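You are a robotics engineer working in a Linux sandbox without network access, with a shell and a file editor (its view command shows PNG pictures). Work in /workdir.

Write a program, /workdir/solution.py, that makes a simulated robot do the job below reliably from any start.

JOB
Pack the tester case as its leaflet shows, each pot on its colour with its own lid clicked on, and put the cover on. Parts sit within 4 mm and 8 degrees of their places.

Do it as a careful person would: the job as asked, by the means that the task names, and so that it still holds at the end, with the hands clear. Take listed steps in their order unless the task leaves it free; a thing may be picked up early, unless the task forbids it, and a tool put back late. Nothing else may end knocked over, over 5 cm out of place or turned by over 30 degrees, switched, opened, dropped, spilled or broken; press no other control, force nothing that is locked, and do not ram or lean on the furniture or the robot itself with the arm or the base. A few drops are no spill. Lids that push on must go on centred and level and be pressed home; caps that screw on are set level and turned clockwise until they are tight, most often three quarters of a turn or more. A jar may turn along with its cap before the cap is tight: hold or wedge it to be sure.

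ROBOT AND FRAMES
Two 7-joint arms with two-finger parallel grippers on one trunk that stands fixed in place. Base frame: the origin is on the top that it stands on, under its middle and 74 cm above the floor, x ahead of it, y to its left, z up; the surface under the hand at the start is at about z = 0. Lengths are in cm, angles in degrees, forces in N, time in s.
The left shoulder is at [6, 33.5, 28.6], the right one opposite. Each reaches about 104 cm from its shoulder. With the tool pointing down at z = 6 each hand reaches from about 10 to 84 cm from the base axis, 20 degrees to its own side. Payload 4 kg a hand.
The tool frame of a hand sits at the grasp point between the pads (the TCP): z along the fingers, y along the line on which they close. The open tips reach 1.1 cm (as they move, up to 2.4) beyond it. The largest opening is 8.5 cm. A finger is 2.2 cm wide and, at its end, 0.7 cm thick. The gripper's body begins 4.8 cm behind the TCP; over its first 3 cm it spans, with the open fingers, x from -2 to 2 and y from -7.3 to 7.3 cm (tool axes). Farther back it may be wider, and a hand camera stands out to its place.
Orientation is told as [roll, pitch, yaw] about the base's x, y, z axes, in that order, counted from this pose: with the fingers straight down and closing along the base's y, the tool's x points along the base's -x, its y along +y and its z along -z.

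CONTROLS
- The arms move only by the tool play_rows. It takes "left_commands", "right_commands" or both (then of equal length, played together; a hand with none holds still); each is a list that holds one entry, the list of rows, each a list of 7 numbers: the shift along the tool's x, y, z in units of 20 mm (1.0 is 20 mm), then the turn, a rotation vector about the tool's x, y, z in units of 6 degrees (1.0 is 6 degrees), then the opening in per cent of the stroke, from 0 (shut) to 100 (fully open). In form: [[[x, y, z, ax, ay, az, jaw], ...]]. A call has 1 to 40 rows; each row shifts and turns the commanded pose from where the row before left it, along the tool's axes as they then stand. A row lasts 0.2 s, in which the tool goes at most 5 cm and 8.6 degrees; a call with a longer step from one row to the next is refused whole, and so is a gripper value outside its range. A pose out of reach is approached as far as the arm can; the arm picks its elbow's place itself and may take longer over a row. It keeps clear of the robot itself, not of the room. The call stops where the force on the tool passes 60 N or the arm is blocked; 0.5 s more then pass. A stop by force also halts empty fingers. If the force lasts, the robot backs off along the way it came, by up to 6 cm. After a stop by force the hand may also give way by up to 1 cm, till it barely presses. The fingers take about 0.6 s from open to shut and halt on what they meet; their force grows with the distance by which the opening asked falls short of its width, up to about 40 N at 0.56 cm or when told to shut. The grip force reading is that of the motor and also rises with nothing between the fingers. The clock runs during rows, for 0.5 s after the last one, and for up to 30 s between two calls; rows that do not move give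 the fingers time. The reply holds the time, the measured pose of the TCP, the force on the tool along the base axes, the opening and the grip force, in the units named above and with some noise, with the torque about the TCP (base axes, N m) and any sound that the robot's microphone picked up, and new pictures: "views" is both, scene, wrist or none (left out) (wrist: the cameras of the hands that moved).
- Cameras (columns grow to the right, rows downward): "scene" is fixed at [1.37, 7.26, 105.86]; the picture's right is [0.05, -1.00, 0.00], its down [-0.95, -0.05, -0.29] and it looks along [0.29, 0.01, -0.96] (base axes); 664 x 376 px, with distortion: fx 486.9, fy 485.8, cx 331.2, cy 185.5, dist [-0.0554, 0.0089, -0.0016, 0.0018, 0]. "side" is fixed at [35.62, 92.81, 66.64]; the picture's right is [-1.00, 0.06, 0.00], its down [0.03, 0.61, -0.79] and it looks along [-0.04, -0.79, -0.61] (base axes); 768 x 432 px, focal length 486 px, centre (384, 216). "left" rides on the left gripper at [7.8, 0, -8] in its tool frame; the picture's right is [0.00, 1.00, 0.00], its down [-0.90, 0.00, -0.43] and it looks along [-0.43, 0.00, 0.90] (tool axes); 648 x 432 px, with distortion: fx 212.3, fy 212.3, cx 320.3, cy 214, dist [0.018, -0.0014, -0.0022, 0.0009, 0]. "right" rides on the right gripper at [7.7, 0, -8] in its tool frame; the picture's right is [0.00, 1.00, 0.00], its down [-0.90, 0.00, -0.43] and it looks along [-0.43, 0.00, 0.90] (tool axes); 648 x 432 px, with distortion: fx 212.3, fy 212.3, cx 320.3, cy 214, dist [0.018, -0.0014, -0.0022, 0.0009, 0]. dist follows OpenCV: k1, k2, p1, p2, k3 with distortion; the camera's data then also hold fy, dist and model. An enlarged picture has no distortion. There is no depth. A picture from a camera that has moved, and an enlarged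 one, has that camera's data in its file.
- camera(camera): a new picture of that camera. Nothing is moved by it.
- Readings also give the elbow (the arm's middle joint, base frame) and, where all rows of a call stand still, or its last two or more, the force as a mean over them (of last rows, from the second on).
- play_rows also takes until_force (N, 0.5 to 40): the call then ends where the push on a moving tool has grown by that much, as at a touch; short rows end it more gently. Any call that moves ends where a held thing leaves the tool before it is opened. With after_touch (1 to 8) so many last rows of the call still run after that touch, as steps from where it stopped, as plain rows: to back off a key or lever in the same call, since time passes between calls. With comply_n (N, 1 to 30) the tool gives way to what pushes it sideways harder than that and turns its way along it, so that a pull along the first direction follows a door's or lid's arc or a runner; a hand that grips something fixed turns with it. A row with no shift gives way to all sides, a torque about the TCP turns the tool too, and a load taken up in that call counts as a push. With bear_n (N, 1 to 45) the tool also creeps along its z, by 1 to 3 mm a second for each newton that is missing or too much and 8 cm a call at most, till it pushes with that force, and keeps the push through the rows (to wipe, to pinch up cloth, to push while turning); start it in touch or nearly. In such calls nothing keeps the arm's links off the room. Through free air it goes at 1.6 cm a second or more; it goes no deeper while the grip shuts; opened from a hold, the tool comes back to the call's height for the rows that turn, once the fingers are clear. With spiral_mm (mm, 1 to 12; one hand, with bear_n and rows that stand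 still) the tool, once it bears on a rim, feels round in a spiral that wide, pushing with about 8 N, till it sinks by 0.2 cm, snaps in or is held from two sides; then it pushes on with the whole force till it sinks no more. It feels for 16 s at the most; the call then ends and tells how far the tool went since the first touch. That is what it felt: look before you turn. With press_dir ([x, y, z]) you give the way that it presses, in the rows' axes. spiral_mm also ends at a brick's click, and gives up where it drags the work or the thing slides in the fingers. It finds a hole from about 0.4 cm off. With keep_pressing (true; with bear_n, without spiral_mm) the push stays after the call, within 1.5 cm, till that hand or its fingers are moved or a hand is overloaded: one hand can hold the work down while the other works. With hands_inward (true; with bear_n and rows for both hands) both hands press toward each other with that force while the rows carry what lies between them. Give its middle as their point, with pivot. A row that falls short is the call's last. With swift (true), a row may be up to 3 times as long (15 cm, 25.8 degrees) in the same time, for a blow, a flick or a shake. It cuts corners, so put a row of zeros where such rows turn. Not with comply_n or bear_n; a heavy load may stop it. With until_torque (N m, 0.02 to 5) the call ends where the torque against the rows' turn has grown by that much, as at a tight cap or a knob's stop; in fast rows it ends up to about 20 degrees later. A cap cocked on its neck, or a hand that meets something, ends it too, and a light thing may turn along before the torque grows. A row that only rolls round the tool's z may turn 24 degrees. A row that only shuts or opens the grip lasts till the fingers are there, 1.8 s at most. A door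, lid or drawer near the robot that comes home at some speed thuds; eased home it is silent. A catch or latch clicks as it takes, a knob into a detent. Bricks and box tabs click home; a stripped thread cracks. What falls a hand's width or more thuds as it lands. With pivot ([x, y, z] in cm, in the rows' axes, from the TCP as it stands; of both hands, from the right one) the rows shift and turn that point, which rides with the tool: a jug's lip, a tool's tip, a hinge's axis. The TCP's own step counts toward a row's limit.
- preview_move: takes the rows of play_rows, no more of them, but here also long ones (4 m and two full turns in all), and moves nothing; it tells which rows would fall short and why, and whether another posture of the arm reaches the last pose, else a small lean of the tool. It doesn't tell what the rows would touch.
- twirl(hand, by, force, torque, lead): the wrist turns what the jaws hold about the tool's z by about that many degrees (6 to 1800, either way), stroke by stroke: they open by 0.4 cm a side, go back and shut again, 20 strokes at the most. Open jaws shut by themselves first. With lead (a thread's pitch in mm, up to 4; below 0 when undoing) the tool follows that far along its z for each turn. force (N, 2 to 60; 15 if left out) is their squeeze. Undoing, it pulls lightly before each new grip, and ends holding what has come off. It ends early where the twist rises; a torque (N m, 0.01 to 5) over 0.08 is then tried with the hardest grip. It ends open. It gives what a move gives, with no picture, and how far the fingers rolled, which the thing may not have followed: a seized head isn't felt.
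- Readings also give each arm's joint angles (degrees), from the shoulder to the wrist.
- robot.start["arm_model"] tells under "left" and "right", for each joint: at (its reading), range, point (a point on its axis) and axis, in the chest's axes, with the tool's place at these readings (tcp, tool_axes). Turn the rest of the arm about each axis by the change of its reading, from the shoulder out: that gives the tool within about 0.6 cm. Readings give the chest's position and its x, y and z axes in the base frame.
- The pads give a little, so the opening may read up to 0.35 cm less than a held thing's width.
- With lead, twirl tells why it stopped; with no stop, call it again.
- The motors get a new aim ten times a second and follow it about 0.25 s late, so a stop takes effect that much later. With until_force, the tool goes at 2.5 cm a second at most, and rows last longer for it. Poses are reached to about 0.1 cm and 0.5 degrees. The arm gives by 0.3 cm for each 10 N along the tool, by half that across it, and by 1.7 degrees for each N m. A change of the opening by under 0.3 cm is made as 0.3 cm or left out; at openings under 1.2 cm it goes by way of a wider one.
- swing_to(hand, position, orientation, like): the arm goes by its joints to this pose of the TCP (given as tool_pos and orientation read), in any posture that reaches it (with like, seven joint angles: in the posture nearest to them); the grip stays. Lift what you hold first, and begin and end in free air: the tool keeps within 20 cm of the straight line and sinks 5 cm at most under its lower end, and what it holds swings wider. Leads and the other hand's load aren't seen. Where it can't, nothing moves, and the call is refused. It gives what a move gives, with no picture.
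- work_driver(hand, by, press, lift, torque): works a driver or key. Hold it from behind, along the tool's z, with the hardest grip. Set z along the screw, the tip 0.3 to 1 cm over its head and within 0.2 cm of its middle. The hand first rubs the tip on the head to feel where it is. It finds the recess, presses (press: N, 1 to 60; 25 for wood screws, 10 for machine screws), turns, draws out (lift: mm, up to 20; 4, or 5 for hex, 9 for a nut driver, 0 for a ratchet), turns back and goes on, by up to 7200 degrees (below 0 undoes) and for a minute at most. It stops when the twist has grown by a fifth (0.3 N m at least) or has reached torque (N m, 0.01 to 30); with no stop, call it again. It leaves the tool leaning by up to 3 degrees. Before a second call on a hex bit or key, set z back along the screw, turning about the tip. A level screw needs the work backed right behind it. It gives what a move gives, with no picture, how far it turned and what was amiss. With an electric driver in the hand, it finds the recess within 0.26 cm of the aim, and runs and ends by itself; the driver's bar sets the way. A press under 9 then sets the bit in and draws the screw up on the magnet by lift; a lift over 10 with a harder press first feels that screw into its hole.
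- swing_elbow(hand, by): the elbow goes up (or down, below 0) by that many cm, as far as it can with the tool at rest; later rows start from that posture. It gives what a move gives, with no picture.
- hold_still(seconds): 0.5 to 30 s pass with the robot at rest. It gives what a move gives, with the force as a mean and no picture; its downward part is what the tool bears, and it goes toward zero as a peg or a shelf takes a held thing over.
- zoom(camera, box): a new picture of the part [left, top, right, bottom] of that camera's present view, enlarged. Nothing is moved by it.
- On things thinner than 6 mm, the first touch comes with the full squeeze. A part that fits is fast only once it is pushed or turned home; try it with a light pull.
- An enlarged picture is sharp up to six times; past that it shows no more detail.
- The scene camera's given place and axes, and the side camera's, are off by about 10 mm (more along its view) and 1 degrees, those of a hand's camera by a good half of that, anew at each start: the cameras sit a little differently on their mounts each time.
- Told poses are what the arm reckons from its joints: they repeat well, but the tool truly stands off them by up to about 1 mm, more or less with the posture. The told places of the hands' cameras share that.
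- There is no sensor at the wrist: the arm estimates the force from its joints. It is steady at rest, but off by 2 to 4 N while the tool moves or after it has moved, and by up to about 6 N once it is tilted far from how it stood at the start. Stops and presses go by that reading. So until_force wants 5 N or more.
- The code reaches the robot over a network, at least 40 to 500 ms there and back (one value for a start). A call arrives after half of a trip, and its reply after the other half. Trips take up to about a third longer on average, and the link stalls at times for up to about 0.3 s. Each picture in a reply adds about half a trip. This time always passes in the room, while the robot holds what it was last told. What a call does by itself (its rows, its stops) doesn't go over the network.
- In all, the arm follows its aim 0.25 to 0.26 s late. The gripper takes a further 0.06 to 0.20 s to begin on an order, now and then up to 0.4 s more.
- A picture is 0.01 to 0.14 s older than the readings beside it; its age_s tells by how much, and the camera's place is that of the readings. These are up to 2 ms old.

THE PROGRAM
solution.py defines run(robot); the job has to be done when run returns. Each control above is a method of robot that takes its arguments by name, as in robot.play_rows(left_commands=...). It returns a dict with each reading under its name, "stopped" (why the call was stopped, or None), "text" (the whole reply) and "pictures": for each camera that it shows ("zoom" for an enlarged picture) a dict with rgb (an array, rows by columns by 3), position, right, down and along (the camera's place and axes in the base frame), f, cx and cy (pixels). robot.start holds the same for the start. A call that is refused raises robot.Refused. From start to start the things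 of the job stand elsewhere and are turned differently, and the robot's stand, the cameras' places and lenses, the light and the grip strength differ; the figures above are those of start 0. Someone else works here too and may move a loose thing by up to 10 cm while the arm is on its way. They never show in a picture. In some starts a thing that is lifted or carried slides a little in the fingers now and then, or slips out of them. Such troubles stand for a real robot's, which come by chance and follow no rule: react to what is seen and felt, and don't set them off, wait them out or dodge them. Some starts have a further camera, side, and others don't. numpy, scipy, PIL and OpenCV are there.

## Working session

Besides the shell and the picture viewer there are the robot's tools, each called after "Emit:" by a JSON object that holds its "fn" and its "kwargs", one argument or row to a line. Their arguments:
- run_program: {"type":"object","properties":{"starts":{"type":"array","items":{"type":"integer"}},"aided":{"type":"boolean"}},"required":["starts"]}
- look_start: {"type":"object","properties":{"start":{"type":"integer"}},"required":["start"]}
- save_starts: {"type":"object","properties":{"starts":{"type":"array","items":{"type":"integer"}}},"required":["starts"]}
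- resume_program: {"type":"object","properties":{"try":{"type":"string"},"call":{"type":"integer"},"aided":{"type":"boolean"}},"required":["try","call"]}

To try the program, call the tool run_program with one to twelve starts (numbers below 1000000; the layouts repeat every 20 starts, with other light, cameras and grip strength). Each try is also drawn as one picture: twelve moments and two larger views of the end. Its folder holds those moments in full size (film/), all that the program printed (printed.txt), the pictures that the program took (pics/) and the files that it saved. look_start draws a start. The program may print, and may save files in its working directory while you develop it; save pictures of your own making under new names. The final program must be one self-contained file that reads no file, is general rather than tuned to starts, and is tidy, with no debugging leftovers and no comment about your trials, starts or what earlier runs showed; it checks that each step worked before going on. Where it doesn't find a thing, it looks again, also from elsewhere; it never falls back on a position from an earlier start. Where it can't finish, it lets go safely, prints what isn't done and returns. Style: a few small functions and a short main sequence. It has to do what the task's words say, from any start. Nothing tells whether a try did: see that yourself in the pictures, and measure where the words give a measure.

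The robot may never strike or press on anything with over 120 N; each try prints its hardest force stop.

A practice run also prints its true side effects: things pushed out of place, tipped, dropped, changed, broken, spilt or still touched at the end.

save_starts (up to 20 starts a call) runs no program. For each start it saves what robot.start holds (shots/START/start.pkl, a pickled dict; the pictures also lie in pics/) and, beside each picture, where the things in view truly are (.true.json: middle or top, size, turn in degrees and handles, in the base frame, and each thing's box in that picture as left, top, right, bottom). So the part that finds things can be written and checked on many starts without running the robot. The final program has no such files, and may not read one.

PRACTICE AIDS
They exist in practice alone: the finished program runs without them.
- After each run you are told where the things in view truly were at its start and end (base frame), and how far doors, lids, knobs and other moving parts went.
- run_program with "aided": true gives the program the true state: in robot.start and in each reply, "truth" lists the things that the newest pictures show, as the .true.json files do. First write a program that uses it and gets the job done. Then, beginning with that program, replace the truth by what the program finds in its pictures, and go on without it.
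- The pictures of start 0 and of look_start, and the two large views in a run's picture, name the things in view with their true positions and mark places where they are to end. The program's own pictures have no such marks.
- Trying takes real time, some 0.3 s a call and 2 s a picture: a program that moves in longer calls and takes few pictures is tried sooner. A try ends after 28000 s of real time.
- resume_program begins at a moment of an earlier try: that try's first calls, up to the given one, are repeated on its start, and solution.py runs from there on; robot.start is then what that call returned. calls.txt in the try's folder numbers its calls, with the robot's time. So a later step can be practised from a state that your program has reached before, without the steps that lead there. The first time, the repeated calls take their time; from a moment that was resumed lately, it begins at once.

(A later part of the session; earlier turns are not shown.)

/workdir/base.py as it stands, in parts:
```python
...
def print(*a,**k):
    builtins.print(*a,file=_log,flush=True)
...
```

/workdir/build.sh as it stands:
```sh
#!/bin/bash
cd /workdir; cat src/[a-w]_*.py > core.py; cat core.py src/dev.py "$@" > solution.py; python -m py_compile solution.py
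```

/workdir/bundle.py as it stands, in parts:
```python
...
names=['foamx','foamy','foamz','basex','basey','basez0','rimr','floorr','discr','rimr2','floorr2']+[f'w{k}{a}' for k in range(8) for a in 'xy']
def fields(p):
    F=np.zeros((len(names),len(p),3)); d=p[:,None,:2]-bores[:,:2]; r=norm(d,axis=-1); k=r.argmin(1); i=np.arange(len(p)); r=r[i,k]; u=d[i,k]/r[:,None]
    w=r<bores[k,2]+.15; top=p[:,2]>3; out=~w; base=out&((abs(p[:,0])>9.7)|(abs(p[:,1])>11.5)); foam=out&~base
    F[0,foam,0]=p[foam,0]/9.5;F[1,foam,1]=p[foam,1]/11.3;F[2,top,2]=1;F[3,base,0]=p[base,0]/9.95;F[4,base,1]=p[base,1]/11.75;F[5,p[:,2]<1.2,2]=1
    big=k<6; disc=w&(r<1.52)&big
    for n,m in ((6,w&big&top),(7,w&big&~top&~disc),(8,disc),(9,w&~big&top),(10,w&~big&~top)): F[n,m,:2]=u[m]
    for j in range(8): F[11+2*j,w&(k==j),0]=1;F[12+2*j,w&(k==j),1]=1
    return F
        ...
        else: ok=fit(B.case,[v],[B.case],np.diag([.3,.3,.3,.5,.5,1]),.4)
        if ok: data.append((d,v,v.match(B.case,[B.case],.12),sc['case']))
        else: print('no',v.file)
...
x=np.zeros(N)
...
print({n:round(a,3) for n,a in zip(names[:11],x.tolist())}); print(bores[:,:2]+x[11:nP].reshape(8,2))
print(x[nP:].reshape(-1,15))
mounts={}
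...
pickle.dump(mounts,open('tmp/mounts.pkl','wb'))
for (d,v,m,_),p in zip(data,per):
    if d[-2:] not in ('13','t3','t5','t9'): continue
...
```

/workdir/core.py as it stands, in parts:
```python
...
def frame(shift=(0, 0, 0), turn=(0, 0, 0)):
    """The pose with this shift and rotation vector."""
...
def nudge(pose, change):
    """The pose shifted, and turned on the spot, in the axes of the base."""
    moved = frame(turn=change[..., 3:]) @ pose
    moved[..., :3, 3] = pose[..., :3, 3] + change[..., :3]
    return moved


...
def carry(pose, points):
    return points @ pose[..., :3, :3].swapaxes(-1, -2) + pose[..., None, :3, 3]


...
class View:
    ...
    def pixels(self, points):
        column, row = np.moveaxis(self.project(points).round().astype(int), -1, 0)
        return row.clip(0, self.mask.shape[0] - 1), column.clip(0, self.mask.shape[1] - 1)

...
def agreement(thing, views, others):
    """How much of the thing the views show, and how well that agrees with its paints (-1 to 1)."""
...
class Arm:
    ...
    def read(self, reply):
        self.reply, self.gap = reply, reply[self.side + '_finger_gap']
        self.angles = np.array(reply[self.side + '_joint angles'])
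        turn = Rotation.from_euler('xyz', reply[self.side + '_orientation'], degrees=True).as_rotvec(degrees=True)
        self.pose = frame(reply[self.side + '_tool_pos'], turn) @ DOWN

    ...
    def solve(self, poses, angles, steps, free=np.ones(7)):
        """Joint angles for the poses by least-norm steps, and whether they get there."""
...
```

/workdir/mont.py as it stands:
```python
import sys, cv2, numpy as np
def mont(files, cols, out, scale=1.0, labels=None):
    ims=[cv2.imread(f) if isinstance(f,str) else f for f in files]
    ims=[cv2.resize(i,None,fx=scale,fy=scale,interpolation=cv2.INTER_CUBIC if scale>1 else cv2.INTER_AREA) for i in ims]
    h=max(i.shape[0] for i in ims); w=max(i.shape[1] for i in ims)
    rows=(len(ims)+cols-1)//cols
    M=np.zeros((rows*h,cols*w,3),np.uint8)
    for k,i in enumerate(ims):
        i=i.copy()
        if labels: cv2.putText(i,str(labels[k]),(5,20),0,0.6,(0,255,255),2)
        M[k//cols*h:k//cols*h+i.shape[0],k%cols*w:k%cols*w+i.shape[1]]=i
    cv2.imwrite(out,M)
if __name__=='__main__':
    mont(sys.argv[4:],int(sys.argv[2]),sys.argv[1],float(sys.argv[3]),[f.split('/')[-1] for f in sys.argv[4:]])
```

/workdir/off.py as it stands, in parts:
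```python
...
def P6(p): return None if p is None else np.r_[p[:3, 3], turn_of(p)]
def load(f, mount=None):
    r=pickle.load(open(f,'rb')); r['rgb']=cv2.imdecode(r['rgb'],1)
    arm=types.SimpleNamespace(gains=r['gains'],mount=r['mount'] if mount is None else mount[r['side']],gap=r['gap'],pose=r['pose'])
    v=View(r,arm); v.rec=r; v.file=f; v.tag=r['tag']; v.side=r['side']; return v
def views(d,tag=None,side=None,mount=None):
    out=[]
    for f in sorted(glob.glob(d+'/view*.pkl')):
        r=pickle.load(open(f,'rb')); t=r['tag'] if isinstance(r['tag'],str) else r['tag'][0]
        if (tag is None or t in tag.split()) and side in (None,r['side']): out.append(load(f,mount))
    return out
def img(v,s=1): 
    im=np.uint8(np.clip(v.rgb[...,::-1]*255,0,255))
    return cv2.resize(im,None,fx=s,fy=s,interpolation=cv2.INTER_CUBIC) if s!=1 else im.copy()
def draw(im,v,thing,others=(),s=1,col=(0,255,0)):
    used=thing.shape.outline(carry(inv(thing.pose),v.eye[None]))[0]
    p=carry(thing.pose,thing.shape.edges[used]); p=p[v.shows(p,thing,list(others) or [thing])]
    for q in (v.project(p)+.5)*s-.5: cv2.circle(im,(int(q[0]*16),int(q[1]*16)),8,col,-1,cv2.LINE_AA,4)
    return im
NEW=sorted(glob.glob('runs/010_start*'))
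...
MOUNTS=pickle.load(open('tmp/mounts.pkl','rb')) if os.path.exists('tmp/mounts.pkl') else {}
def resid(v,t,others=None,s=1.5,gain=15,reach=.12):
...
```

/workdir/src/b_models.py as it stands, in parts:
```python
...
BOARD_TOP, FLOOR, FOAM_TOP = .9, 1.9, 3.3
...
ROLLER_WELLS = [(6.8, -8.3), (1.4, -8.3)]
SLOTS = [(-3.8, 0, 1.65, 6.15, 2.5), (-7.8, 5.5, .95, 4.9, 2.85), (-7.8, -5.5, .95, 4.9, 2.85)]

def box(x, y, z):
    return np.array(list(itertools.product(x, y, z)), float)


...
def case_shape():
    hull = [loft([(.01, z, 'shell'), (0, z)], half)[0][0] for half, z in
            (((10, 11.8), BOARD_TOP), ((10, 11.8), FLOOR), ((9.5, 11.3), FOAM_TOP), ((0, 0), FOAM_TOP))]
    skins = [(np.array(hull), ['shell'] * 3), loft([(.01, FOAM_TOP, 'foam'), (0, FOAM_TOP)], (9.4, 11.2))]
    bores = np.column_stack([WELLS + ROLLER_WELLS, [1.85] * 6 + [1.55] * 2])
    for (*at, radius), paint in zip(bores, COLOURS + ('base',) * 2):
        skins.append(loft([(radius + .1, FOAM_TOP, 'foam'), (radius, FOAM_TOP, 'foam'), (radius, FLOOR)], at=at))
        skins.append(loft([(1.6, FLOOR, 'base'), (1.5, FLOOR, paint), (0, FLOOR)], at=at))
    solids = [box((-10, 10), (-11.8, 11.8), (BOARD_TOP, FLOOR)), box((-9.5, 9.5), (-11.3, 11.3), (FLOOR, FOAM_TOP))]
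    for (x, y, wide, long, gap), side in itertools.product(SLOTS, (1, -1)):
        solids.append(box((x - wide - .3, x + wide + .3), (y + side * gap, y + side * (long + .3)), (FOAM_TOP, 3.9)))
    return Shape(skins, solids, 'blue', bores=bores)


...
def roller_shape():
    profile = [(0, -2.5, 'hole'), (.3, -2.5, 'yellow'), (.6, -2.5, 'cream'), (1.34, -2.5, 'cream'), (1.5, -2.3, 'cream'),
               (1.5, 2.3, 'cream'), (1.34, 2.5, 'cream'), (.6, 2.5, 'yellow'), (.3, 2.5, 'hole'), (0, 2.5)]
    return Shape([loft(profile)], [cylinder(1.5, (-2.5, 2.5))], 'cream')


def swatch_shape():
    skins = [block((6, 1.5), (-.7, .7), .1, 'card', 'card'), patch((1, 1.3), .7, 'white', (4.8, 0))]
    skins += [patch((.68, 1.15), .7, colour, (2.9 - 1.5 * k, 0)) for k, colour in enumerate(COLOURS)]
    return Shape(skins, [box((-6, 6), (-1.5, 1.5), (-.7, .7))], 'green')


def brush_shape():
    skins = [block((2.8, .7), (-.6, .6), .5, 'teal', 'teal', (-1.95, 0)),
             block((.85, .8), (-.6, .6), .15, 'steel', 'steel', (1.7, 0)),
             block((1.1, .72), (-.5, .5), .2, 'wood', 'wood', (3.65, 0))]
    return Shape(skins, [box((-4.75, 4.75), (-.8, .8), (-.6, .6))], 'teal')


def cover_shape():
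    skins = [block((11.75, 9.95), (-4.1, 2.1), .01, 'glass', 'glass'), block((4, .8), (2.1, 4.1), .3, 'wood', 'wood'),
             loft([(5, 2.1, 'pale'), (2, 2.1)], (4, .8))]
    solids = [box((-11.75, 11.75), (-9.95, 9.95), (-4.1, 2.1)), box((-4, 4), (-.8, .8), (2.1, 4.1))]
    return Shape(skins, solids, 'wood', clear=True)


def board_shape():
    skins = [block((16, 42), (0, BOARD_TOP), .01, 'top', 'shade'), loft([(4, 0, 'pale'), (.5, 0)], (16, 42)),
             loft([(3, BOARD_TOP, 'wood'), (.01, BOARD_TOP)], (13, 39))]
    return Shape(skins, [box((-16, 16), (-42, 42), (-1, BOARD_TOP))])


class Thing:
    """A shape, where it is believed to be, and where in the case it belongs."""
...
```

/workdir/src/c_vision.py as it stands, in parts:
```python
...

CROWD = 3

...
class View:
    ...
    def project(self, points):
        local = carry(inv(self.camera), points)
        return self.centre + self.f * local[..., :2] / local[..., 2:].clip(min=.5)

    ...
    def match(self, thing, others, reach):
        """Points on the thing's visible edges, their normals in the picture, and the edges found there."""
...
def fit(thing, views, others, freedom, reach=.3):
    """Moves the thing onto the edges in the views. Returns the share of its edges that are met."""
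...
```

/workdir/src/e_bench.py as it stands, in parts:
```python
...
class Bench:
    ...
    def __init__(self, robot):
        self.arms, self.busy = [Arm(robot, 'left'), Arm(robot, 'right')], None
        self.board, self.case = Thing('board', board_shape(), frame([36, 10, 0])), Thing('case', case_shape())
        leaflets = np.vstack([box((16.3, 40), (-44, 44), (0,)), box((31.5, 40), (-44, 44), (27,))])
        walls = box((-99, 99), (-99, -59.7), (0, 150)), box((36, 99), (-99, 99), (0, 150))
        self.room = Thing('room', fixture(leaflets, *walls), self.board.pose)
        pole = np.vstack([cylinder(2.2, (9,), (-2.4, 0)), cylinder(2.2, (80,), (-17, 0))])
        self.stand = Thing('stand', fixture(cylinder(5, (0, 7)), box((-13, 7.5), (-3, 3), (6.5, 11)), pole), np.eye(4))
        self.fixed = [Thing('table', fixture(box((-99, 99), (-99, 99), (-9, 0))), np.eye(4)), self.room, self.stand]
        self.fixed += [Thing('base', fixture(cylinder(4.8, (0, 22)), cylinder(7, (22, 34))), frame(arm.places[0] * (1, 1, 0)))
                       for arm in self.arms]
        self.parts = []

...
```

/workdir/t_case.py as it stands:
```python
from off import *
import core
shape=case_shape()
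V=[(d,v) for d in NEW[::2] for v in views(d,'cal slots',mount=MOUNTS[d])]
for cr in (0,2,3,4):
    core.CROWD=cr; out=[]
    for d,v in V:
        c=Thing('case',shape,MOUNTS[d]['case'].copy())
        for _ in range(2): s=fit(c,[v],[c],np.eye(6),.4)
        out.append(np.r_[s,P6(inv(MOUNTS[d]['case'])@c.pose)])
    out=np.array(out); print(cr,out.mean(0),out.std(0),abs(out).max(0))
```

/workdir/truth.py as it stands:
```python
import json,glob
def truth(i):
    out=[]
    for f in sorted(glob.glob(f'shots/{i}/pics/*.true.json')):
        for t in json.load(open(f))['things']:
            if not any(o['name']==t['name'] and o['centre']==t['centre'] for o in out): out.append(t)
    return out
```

```bash
cd /workdir && sed -i 's/^CROWD = 3/CROWD = 4/' src/c_vision.py && ./build.sh && python - <<'E'
s=open('bundle.py').read()
s=s[:s.index("for (d,v,m,_),p in zip")]
s=s.replace("        if ok: data","        fit(B.case,[v],[B.case],np.eye(6),.3)\n        if ok: data").replace("print(x[nP:].reshape(-1,15))","")
open('bundle.py','w').write(s)
E
python bundle.py; sed -i 's/for cr in (0,2,3,4)/for cr in (4,5)/' t_case.py; python t_case.py;python - <<'E'
from off import *
from mont import mont
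ims=[]
for f in ('3/view017','3/view005','9/view004','13/view016'):
    d='runs/010_start'+f.split('/')[0]; v=load('runs/010_start'+f+'.pkl',MOUNTS[d]); c=Thing('case',case_shape(),MOUNTS[d]['case'].copy())
    for _ in range(2): s=fit(c,[v],[c],np.eye(6),.4)
    print(s,P6(inv(MOUNTS[d]['case'])@c.pose))
    ims.append(resid(v,c))
mont(ims,2,'tmp/a.png',.8)
E
```

```text
0.30347304197360947 [0.18 0.3  1.03 3.27]
{'foamx': 0.049, 'foamy': 0.045, 'foamz': -0.063, 'basex': 0.141, 'basey': 0.173, 'basez0': 0.0, 'rimr': -0.017, 'floorr': 0.0, 'discr': 0.003, 'rimr2': -0.016, 'floorr2': 0.0}
[[ 6.8   8.22]
 [ 6.8   2.8 ]
 [ 6.8  -2.6 ]
 [ 1.39  8.22]
 [ 1.38  2.8 ]
 [ 1.4  -2.61]
 [ 6.81 -8.32]
 [ 1.39 -8.31]]
4 [ 0.88  0.01 -0.    0.15  0.01  0.07 -0.  ] [0.06 0.09 0.09 0.14 0.41 0.39 0.15] [0.97 0.17 0.24 0.46 1.22 1.3  0.43]
5 [ 0.9   0.01 -0.01  0.15  0.01  0.15 -0.01] [0.05 0.09 0.09 0.14 0.42 0.44 0.15] [0.96 0.17 0.25 0.47 1.21 1.39 0.44]
0.8962962962962963 [-0.11 -0.1   0.42 -0.65 -0.31  0.06]
0.8662790697674418 [-0.17 -0.04  0.42 -0.24 -0.28  0.11]
0.9056603773584906 [ 0.15 -0.11  0.38  0.38 -0.76  0.17]
0.875 [-0.08  0.13  0.15  0.01  0.46 -0.13]
```

View /workdir/tmp/a.png

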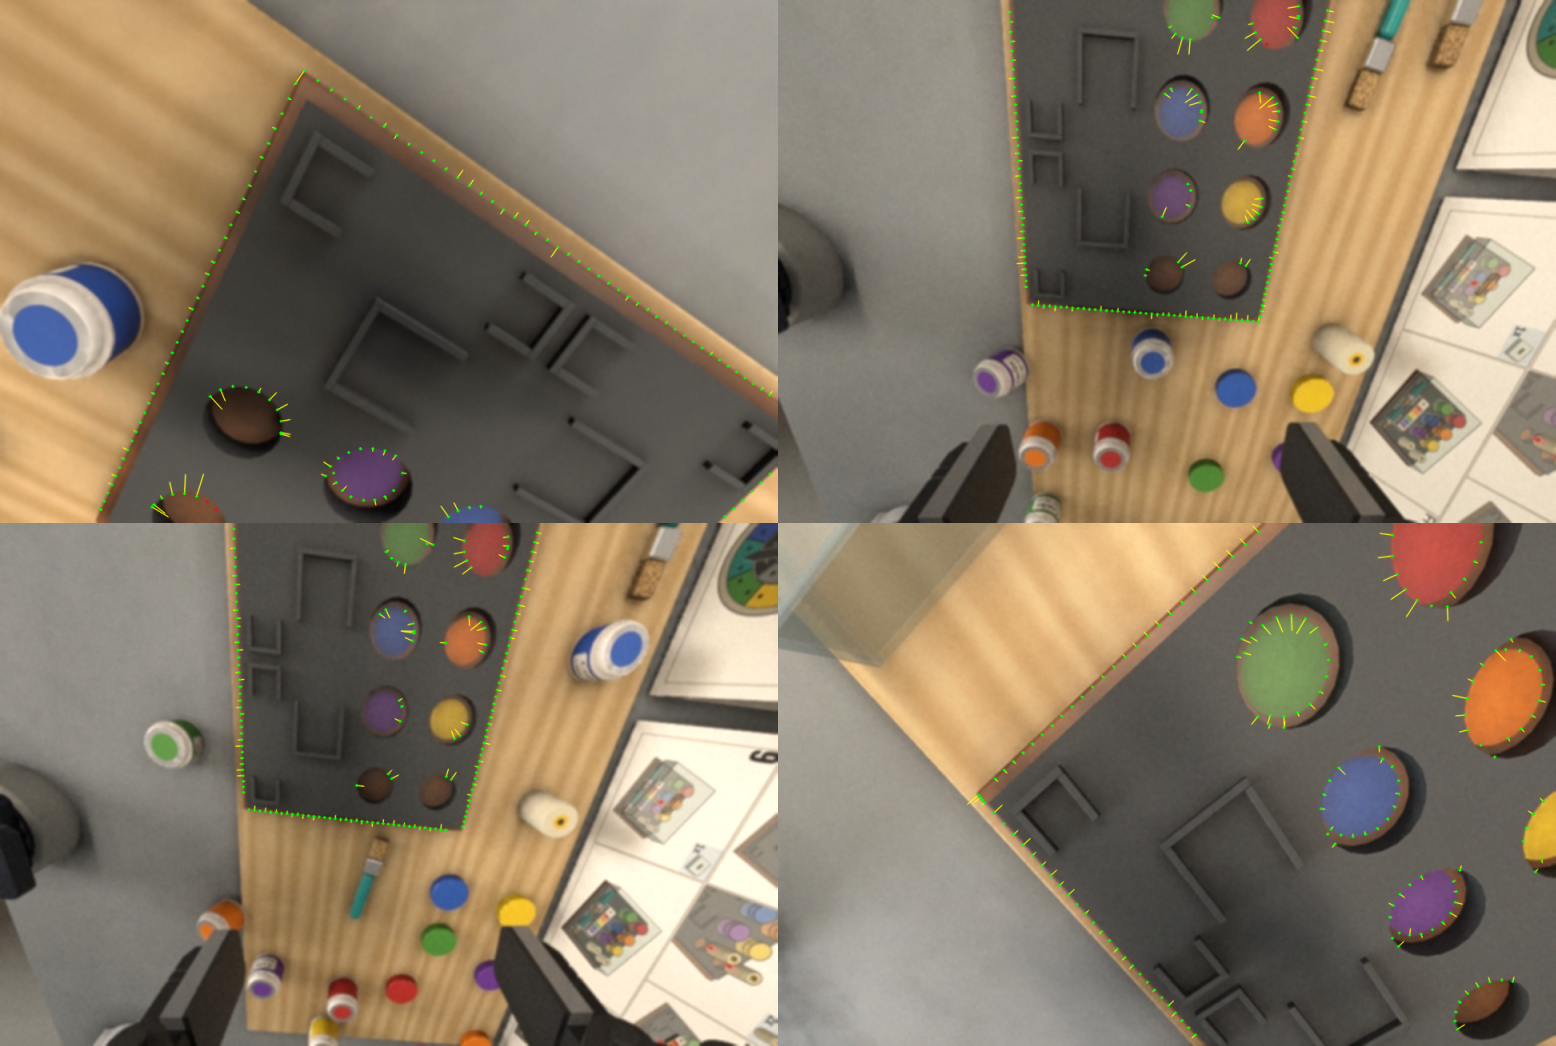

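```bash
cd /workdir && sed -i 's/(((10, 11.8), BOARD_TOP), ((10, 11.8), FLOOR)/(((10.1, 11.9), BOARD_TOP), ((10.1, 11.9), FLOOR)/; s/box((-10, 10), (-11.8, 11.8)/box((-10.1, 10.1), (-11.9, 11.9)/' src/b_models.py && sed -i 's/^CROWD = 4/CROWD = 3/' src/c_vision.py && ./build.sh && cat > bundle2.py <<'E'
from off import *
exec(open('bundle.py').read().split("data=[]")[0].split('\n',2)[2])
data=[]
for d in NEW:
    for v in views(d,'cal slots',mount=MOUNTS[d]):
        c=Thing('case',shape,MOUNTS[d]['case'].copy())
        for _ in range(2): fit(c,[v],[c],np.eye(6),.4)
        data.append((v,c.pose,v.match(c,[c],.12))); v.rgb=v.hsv=v.mask=None
for sel in ('cal','slots'):
  D=[a for a in data if a[0].tag==sel]
  nP=11; x=np.zeros(nP+6*len(D))
  def res(v,pose,m,y,dp):
    local,n,found=m; n=n/norm(n,axis=1,keepdims=True)
    return ((v.project(carry(nudge(pose,y),local+dp))-found)*n).sum(-1)
  for it in range(10):
    H=np.eye(len(x))*1e-2; g=np.zeros(len(x)); per=[]
    for k,(v,pose,m) in enumerate(D):
        idx=nP+6*k+np.arange(6); F=fields(m[0])[:nP]; dp=np.tensordot(x[:nP],F,1); r=res(v,pose,m,x[idx],dp)
        J=np.array([(res(v,pose,m,x[idx],dp+.01*f)-r)/.01 for f in F]+[(res(v,pose,m,x[idx]+.01*e,dp)-r)/.01 for e in np.eye(6)])
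        w=1/(1+(r/.7)**2)**2; ii=np.r_[:nP,idx]; H[np.ix_(ii,ii)]+=J*w@J.T; g[ii]+=J*w@r; per.append(np.median(abs(r)))
    x-=np.linalg.solve(H,g)
  print(sel,np.percentile(per,[10,50,90]),{n:round(a,3) for n,a in zip(names[:11],x.tolist())})
  out=np.array([P6(inv(MOUNTS[os.path.dirname(v.file)]['case'])@nudge(pose,x[nP+6*k:][:6])) for k,(v,pose,m) in enumerate(D)]); print(out.mean(0),out.std(0))
E
python bundle2.py
```

```text
cal [0.1  0.13 0.17] {'foamx': -0.003, 'foamy': 0.004, 'foamz': -0.032, 'basex': 0.038, 'basey': 0.045, 'basez0': 0.0, 'rimr': -0.007, 'floorr': 0.0, 'discr': -0.006, 'rimr2': -0.013, 'floorr2': 0.0}
[-0.01 -0.01  0.03 -0.04 -0.06 -0.  ] [0.07 0.07 0.04 0.25 0.25 0.06]
slots [0.13 0.16 0.19] {'foamx': -0.002, 'foamy': -0.011, 'foamz': -0.021, 'basex': 0.013, 'basey': 0.061, 'basez0': 0.0, 'rimr': -0.005, 'floorr': 0.0, 'discr': 0.0, 'rimr2': -0.005, 'floorr2': 0.0}
[-0.01  0.    0.05 -0.02  0.01  0.  ] [0.03 0.03 0.06 0.25 0.2  0.06]
```

```bash
cd /workdir && sed -i 's/10\.1, 11\.9)/10.15, 11.95)/g; s/box((-10.1, 10.1), (-11.9, 11.9)/box((-10.15, 10.15), (-11.95, 11.95)/' src/b_models.py && ./build.sh && python bundle.py | head -2; python - <<'E'
from off import *
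from mont import mont
shape=case_shape(); V=[]
for d in NEW:
    for v in views(d,'slots',mount=MOUNTS[d]):
        c=Thing('case',shape,MOUNTS[d]['case'].copy())
        for _ in range(2): fit(c,[v],[c],np.diag([1,1,1,.3,.3,1]),.4)
        V.append((v,c.pose))
xs=np.arange(-10,-1,.02); ys=np.arange(-11.6,11.6,.02)
def avg(h):
    P=np.stack(np.broadcast_arrays(xs[:,None],ys[None],h),-1); S=0;W=0
    for v,p in V:
        px=v.project(carry(p,P)); g=cv2.remap(v.rgb.mean(-1),np.float32(px),None,cv2.INTER_LINEAR); m=cv2.remap(np.float32(v.mask),np.float32(px),None,cv2.INTER_LINEAR)>.99
        b=cv2.GaussianBlur(np.where(m,g,0),(0,0),25)/(cv2.GaussianBlur(np.float32(m),(0,0),25)+1e-6)
        S=S+np.where(m,(g/(b+1e-6)).clip(0,1.5),0); W=W+m
    return S/(W+1e-6)
for h in (3.7,3.8,3.85,3.9,3.95,4.0,4.1):
    A=avg(h); print(h,(np.diff(A[50:],axis=0)**2).sum().round(2),(np.diff(A[50:,40:-40],axis=1)**2).sum().round(2))
A=avg(3.9); cv2.imwrite('tmp/a.png',np.uint8(np.clip((A-.6)*350,0,255)))
from scipy.signal import find_peaks
def edges(prof,co):
    g=np.diff(prof); c=(co[1:]+co[:-1])/2
    return [('%+.2f'%c[i])+('^' if g[i]>0 else 'v') for i in find_peaks(abs(g),height=abs(g).max()*.25)[0]]
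for y0,y1 in ((3.5,5.5),(-5.5,-3.5),(1,1.8),(9.2,10),(-1.8,-1),(-10,-9.2)): print('x at y',y0,y1,edges(A[30:,(ys>y0)&(ys<y1)].mean(1),xs[30:]))
for x0,x1 in ((-4.8,-2.8),(-8.3,-7.3),(-5.7,-5.5),(-7,-6.8)): print('y at x',x0,x1,edges(A[(xs>x0)&(xs<x1)].mean(0)[20:-20],ys[20:-20]))
E
```

```text
0.2758534797667114 [0.16 0.27 1.06 4.71]
{'foamx': -0.012, 'foamy': -0.004, 'foamz': 0.011, 'basex': 0.008, 'basey': 0.021, 'basez0': 0.0, 'rimr': -0.002, 'floorr': 0.0, 'discr': 0.004, 'rimr2': -0.009, 'floorr2': 0.0}
3.7 89.38 53.18
3.8 85.51 68.05
3.85 78.14 68.48
3.9 69.97 62.54
3.95 62.5 53.13
4.0 56.16 43.92
4.1 45.61 31.03
x at y 3.5 5.5 ['-5.53^', '-5.23v', '-2.03^', '-1.75v']
x at y -5.5 -3.5 ['-5.55^', '-5.21v', '-2.03^', '-1.75v']
x at y 1 1.8 ['-8.91^', '-8.59v', '-8.41^', '-6.85^', '-6.55v']
x at y 9.2 10 ['-8.89^', '-8.59v', '-8.45^', '-6.85^', '-6.55v']
x at y -1.8 -1 ['-8.91^', '-8.59v', '-8.41^', '-6.85^', '-6.55v']
x at y -10 -9.2 ['-8.91^', '-8.59v', '-8.43^', '-6.85^', '-6.53v']
y at x -4.8 -2.8 ['-11.03v', '-6.37^', '-6.09v', '+6.09^', '+6.37v']
y at x -8.3 -7.3 ['-11.03v', '-10.59^', '-10.33v', '-0.65^', '-0.35v', '+0.35^', '+0.63v', '+10.33^']
y at x -5.7 -5.5 ['-11.03v', '+2.51^', '+10.77^', '+11.05^']
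y at x -7 -6.8 ['-11.03v', '-10.61^', '-10.33v', '-0.65^', '-0.37v', '+0.35^', '+0.63v', '+10.33^']
```

View /workdir/tmp/a.png

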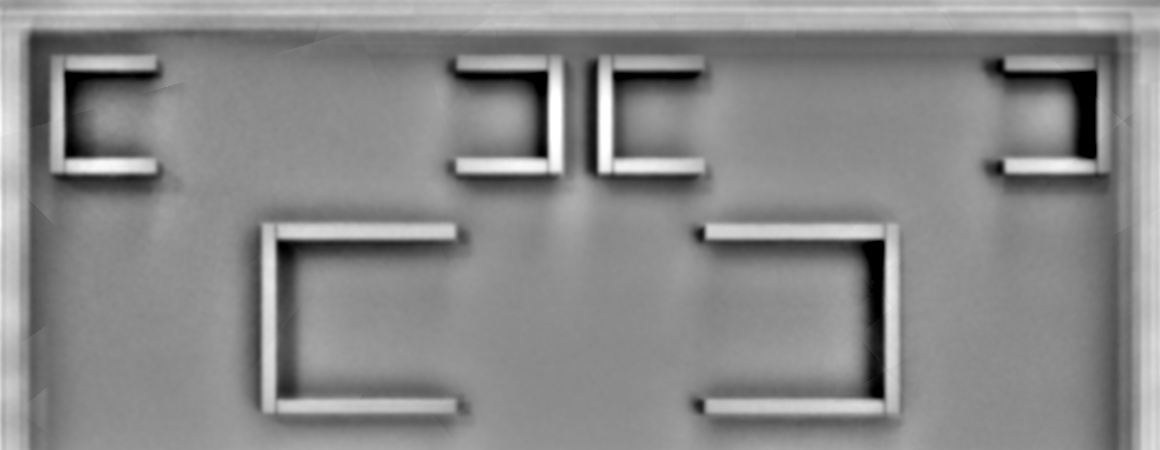

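```bash
cd /workdir && python - <<'E'
from off import *
from mont import mont
shape=case_shape(); V=[]
for d in NEW:
    for v in views(d,'slots',mount=MOUNTS[d]):
        c=Thing('case',shape,MOUNTS[d]['case'].copy())
        for _ in range(2): fit(c,[v],[c],np.diag([1,1,1,.3,.3,1]),.4)
        V.append((v,c.pose))
def avg(h,xs,ys,V,rel=True):
    P=np.stack(np.broadcast_arrays(xs[:,None],ys[None],h),-1); S=0;W=0
    for v,p in V:
        px=v.project(carry(p,P)); g=cv2.remap(v.rgb.mean(-1) if rel else v.rgb,np.float32(px),None,cv2.INTER_LINEAR); m=cv2.remap(np.float32(v.mask),np.float32(px),None,cv2.INTER_LINEAR)>.99
        if rel:
            b=cv2.GaussianBlur(np.where(m,g,0),(0,0),25)/(cv2.GaussianBlur(np.float32(m),(0,0),25)+1e-6); g=(g/(b+1e-6)).clip(0,1.5)
        else: m=m[...,None]
        S=S+np.where(m,g,0); W=W+m
    return S/(W+1e-6)
xs=np.arange(-10,-1,.02); ys=np.arange(-11.6,11.6,.02)
A=avg(3.8,xs,ys,V)
from scipy.signal import find_peaks
def edges(prof,co):
    g=np.diff(prof); c=(co[1:]+co[:-1])/2
    return [('%+.2f'%c[i])+('^' if g[i]>0 else 'v') for i in find_peaks(abs(g),height=abs(g).max()*.25)[0]]
for y0,y1 in ((3.5,5.5),(1,1.8),(-10,-9.2)): print('x at y',y0,y1,edges(A[30:,(ys>y0)&(ys<y1)].mean(1),xs[30:]))
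for x0,x1 in ((-4.8,-2.8),(-8.3,-7.3),(-5.45,-5.3),(-6.8,-6.65)): print('y at x',x0,x1,edges(A[(xs>x0)&(xs<x1)].mean(0)[40:-40],ys[40:-40]))
V=[(v,MOUNTS[d]['case']) for d in NEW for v in views(d,'survey',mount=MOUNTS[d])]
xs=np.arange(-22,36,.08); ys=np.arange(-66,56,.08)
A=avg(.9,xs,ys,V,False); S=A[...,0]-A[...,2]
for y0,y1 in ((-35,-20),(20,35)): print('board x',edges(S[:,(ys>y0)&(ys<y1)].mean(1),xs))
for x0,x1 in ((-8,0),(8,18)): print('board y',edges(S[(xs>x0)&(xs<x1)].mean(0),ys))
cv2.imwrite('tmp/a.png',np.uint8(np.clip(A[::-1,::-1,::-1]*255,0,255)))
E
```

```text
x at y 3.5 5.5 ['-5.55^', '-5.23v', '-2.01^', '-1.73v']
x at y 1 1.8 ['-8.93^', '-8.61v', '-8.47^', '-6.87^', '-6.55v']
x at y -10 -9.2 ['-8.93^', '-8.61v', '-8.45^', '-6.85^', '-6.55v']
y at x -4.8 -2.8 ['-6.37^', '-6.11v', '+6.11^', '+6.37v']
y at x -8.3 -7.3 ['-10.61^', '-10.35v', '-0.65^', '-0.35v', '+0.37^', '+0.65v', '+9.97v', '+10.35^']
y at x -5.45 -5.3 ['-6.37^', '-6.15v', '-6.05^', '-2.51v', '+2.35v', '+2.51^', '+6.07v', '+6.35v']
y at x -6.8 -6.65 ['-10.61^', '-10.29^', '-8.51v', '-2.49^', '-0.67v', '-0.61^', '-0.35v', '+0.15v', '+0.37^', '+0.63v', '+0.69^', '+2.47v', '+8.51^', '+10.31v']
board x ['-11.00^', '+21.64v', '+21.96v', '+22.20v']
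board x ['+21.56v', '+21.80v', '+21.96v']
board y ['-42.44^', '-14.36v', '-12.28v', '+10.76^', '+12.20^', '+14.12^', '+42.44v']
board y ['-42.52^', '+42.44v']
```

View /workdir/tmp/a.png

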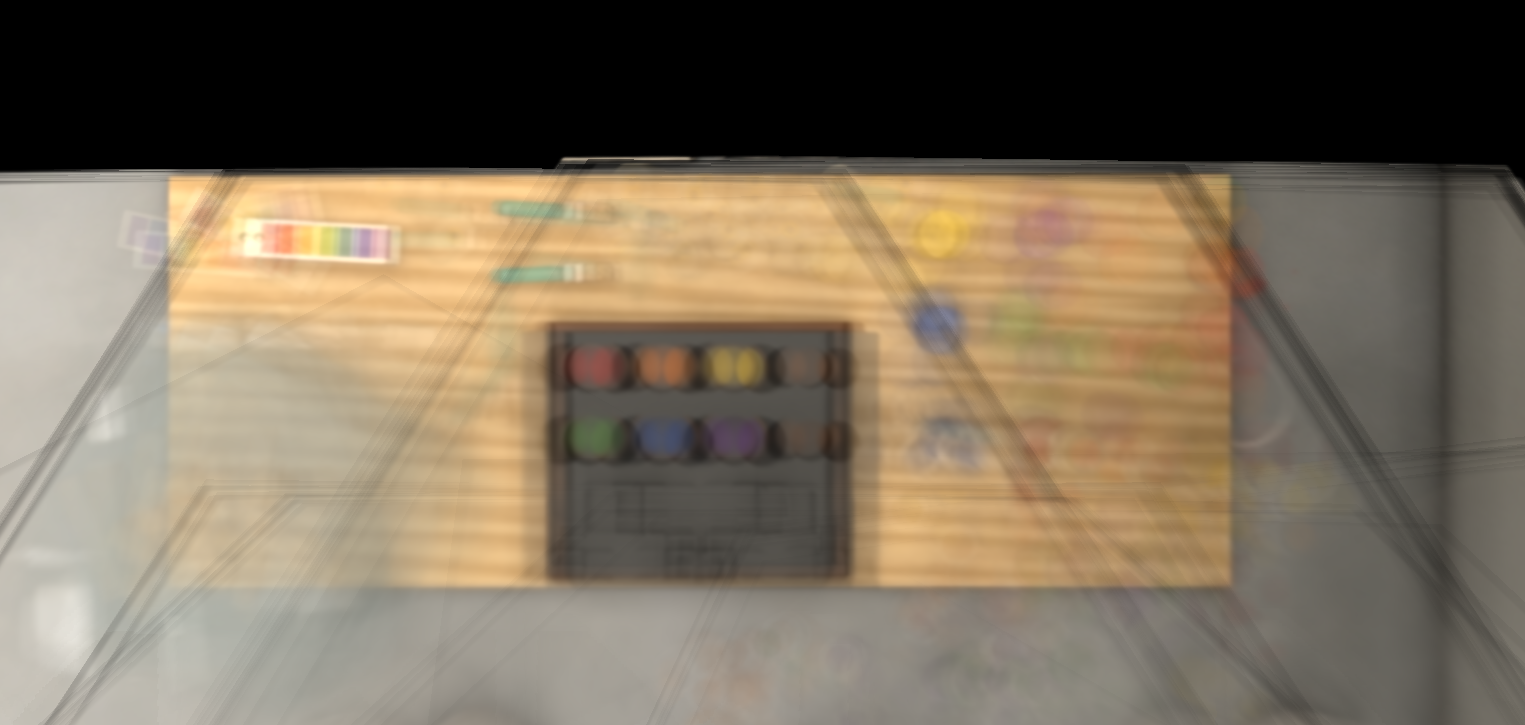

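```bash
cd /workdir && python - <<'E'
s=open('src/b_models.py').read()
s=s.replace("SLOTS = [(-3.8, 0, 1.65, 6.15, 2.5), (-7.8, 5.5, .95, 4.9, 2.85), (-7.8, -5.5, .95, 4.9, 2.85)]","SLOTS = [(-3.63, 0, 1.6, 6.1, 2.5), (-7.73, 5.5, .88, 4.85, 3), (-7.73, -5.5, .88, 4.85, 3)]")
s=s.replace("(FOAM_TOP, 3.9)","(FOAM_TOP, 3.8)").replace("(16, 42)","(16.5, 42.5)").replace("box((-16, 16), (-42, 42)","box((-16.5, 16.5), (-42.5, 42.5)")
open('src/b_models.py','w').write(s)
s=open('src/e_bench.py').read()
s=s.replace("box((16.3, 40)","box((16.7, 40)").replace("(-99, -59.7)","(-99, -60.1)")
open('src/e_bench.py','w').write(s)
E
./build.sh
python - <<'E'
from off import *
from mont import mont
ims=[]
for d in NEW[:6]:
    ims.append(img(views(d,'survey','left')[-1]))
    ims+= [img(v) for v in views(d,'close') if 'cover' in v.tag[1]]
mont(ims,4,'tmp/a.png',.75)
E
```

```text
(no output)
```

View /workdir/tmp/a.png

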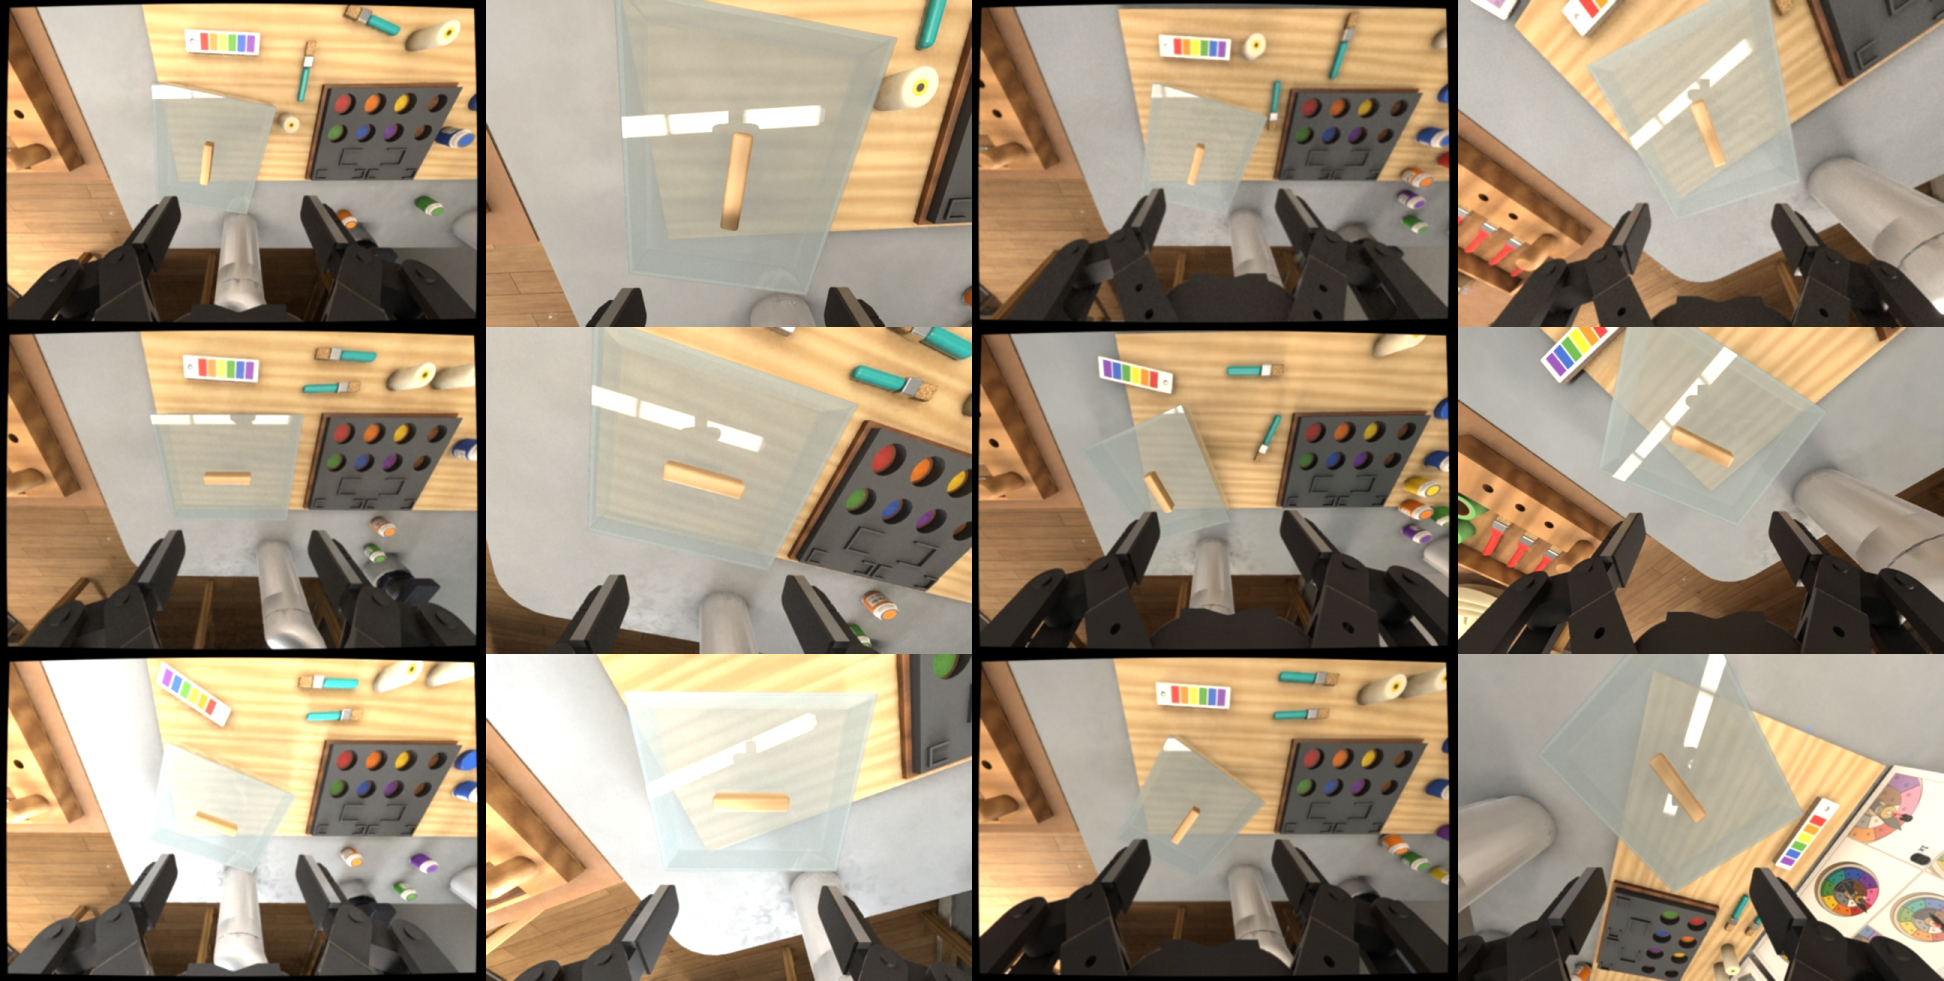

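```bash
cd /workdir && python - <<'E'
from off import *
P=np.array([(x,y,.9) for x in np.arange(-10,21,1.) for y in np.arange(-41,41,1.) if not(abs(x)<13 and abs(y)<15) and y<15])
Fm=np.array([(x,y,3.3) for x in np.arange(-9,-1,.7) for y in np.arange(-10,10,1.)])
for d in NEW:
  for side in ('left','right'):
    o=[];f=[];c=[]
    for v in views(d,'cal survey close slots',side,mount=MOUNTS[d]):
        at=v.pixels(carry(MOUNTS[d]['case'],P)); m=v.mask[at]>0
        if m.sum()>30: w=np.median(v.rgb[at][m],0)*255; o.append(int(w[0])); c.append(w/w[0])
        at=v.pixels(carry(MOUNTS[d]['case'],Fm)); m=v.mask[at]>0
        if m.sum()>100: f.append(np.median(v.rgb[at][m],0)*255)
    print(d[-2:],side[0],v.rec['gains'],o,np.median(c,0)[1:],np.median(f,0).round())
E
```

```text
10 l [1.17 1.18 1.17] [213, 250, 220, 198, 206, 200, 239, 197, 188] [0.8  0.56] [76. 72. 66.]
10 r [1.23 1.18 1.12] [225, 185, 181, 162, 188, 159, 132, 173, 171] [0.8  0.55] [76. 73. 66.]
12 l [1.27 1.27 1.27] [214, 210, 189, 186, 196, 203, 201, 216] [0.8  0.55] [78. 75. 70.]
12 r [1.52 1.52 1.52] [191, 197, 206, 210, 211, 204, 173, 186, 184] [0.8  0.53] [75. 72. 68.]
13 l [1.09 1.11 1.13] [246, 231, 197, 211, 221, 224, 227, 211, 224, 167, 200] [0.81 0.55] [85. 82. 77.]
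13 r [1.05 1.03 1.  ] [163, 152, 155, 176, 181, 173, 159, 166, 162, 175] [0.8  0.54] [63. 61. 57.]
14 l [1.57 1.51 1.39] [236, 223, 213, 210, 205, 214, 208, 201, 216] [0.8  0.55] [74. 74. 69.]
14 r [1.39 1.39 1.34] [224, 192, 199, 208, 202, 159, 202, 203, 173, 173, 202] [0.8  0.53] [73. 70. 66.]
16 l [1.4  1.46 1.54] [255, 261, 227, 232, 250, 218, 267, 254, 242, 209] [0.82 0.57] [90. 89. 85.]
16 r [1.25 1.23 1.23] [217, 184, 189, 187, 189, 182, 166, 174, 157] [0.81 0.54] [78. 75. 71.]
17 l [1.26 1.21 1.16] [226, 211, 197, 201, 190, 194, 204, 199, 212, 189, 176] [0.8  0.55] [72. 70. 65.]
17 r [1.11 1.09 1.05] [204, 181, 167, 165, 179, 192, 198, 143, 179, 181, 169] [0.8  0.54] [68. 66. 61.]
19 l [1.35 1.26 1.22] [231, 208, 214, 217, 211, 207, 211, 224, 223, 166, 185, 201] [0.8  0.55] [83. 81. 76.]
19 r [1.14 1.1  1.06] [193, 178, 187, 179, 175, 200, 142, 195, 184] [0.79 0.53] [69. 67. 62.]
t2 l [1.11 1.11 1.09] [218, 247, 197, 218, 221, 211, 206, 215, 178] [0.8  0.55] [77. 73. 67.]
t2 r [0.89 0.89 0.85] [178, 152, 152, 159, 160, 161, 113, 126, 95] [0.8  0.53] [64. 60. 55.]
t3 l [1.3  1.33 1.34] [232, 209, 210, 210, 205, 201, 244, 189, 157] [0.8  0.55] [73. 70. 65.]
t3 r [1.03 1.   0.97] [187, 211, 173, 169, 186, 160, 159, 195, 167, 179, 182] [0.8  0.55] [69. 67. 63.]
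t5 l [1.38 1.38 1.36] [256, 259, 208, 220, 227, 247, 261, 253, 206, 188] [0.8  0.55] [88. 85. 79.]
t5 r [1.17 1.16 1.11] [204, 194, 188, 191, 187, 214, 168, 185, 172] [0.8  0.54] [71. 67. 63.]
t7 l [1.28 1.22 1.18] [209, 228, 192, 208, 185, 197, 206, 179, 180, 200] [0.8  0.55] [75. 72. 67.]
t7 r [1.12 1.07 1.01] [194, 175, 189, 184, 179, 158, 173, 173, 170] [0.79 0.54] [72. 70. 64.]
t9 l [1.33 1.26 1.2 ] [196, 219, 181, 193, 180, 179, 189, 178, 213, 169, 179] [0.8  0.56] [69. 68. 65.]
t9 r [1.22 1.22 1.22] [181, 168, 166, 192, 187, 184, 190, 170, 167, 185] [0.8  0.55] [65. 63. 59.]
```

```bash
cd /workdir && python - <<'E'
from off import *
from mont import mont
from truth import truth
def tpose(t):
    return frame(t['centre'],[0,0,t['yaw']])
S={'mini brush':brush_shape(),'swatch book':swatch_shape(),'case cover':cover_shape(),'mini roller':roller_shape()}
ims=[]
for name in S:
  n=0
  for d in NEW[::-1]:
    for v in views(d,'close',mount=MOUNTS[d]):
        if v.tag[1]==name and n<2:
            t=[t for t in truth(int(d.split('start')[1])) if t['centre']==v.tag[2]][0]
            th=Thing(name,S[name],tpose(t)); p0=th.pose.copy(); s=fit(th,[v],[th],np.diag([.3,.3,.01,.1,.1,1]),.3); print(name,round(s,2),P6(inv(p0)@th.pose),agreement(th,[v],[th]))
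            ims.append(draw(img(v,1.5),v,th,s=1.5,col=(0,0,255))); n+=1
    if n==2: break
mont(ims[:4],2,'tmp/a.png',1); mont(ims[4:],2,'tmp/b.png',1)
E
```

```text
mini brush 0.79 [ 0.09 -0.08 -0.    0.   -0.    0.48] (np.float64(18.26325890163617), np.float64(0.9198235796843336))
mini brush 0.64 [-0.07  0.01 -0.   -0.    0.   -0.09] (np.float64(18.105556632114933), np.float64(0.9645654329867613))
swatch book 0.84 [ 0.07 -0.14 -0.    0.   -0.01  0.25] (np.float64(154.74279123105327), np.float64(-0.6616154993597396))
swatch book 0.82 [-0.09  0.01 -0.    0.01 -0.01 -0.4 ] (np.float64(154.40673249667555), np.float64(-0.6607328881157372))
case cover 0.43 [-0.03  0.05 -0.   -0.04 -0.02  0.5 ] (np.float64(105.11943598666562), np.float64(0.9722729659276513))
case cover 0.55 [-0.04 -0.08 -0.01 -0.01 -0.05 -0.22] (np.float64(105.35950916207554), np.float64(0.9834696897052335))
mini roller 0.96 [ 0.01 -0.16  0.   -0.01 -0.03 -0.18] (np.float64(28.320145598773873), np.float64(0.8767397178839724))
mini roller 0.96 [ 0.02 -0.07  0.    0.01  0.02  0.17] (np.float64(29.052349935257837), np.float64(0.7347834980367809))
```

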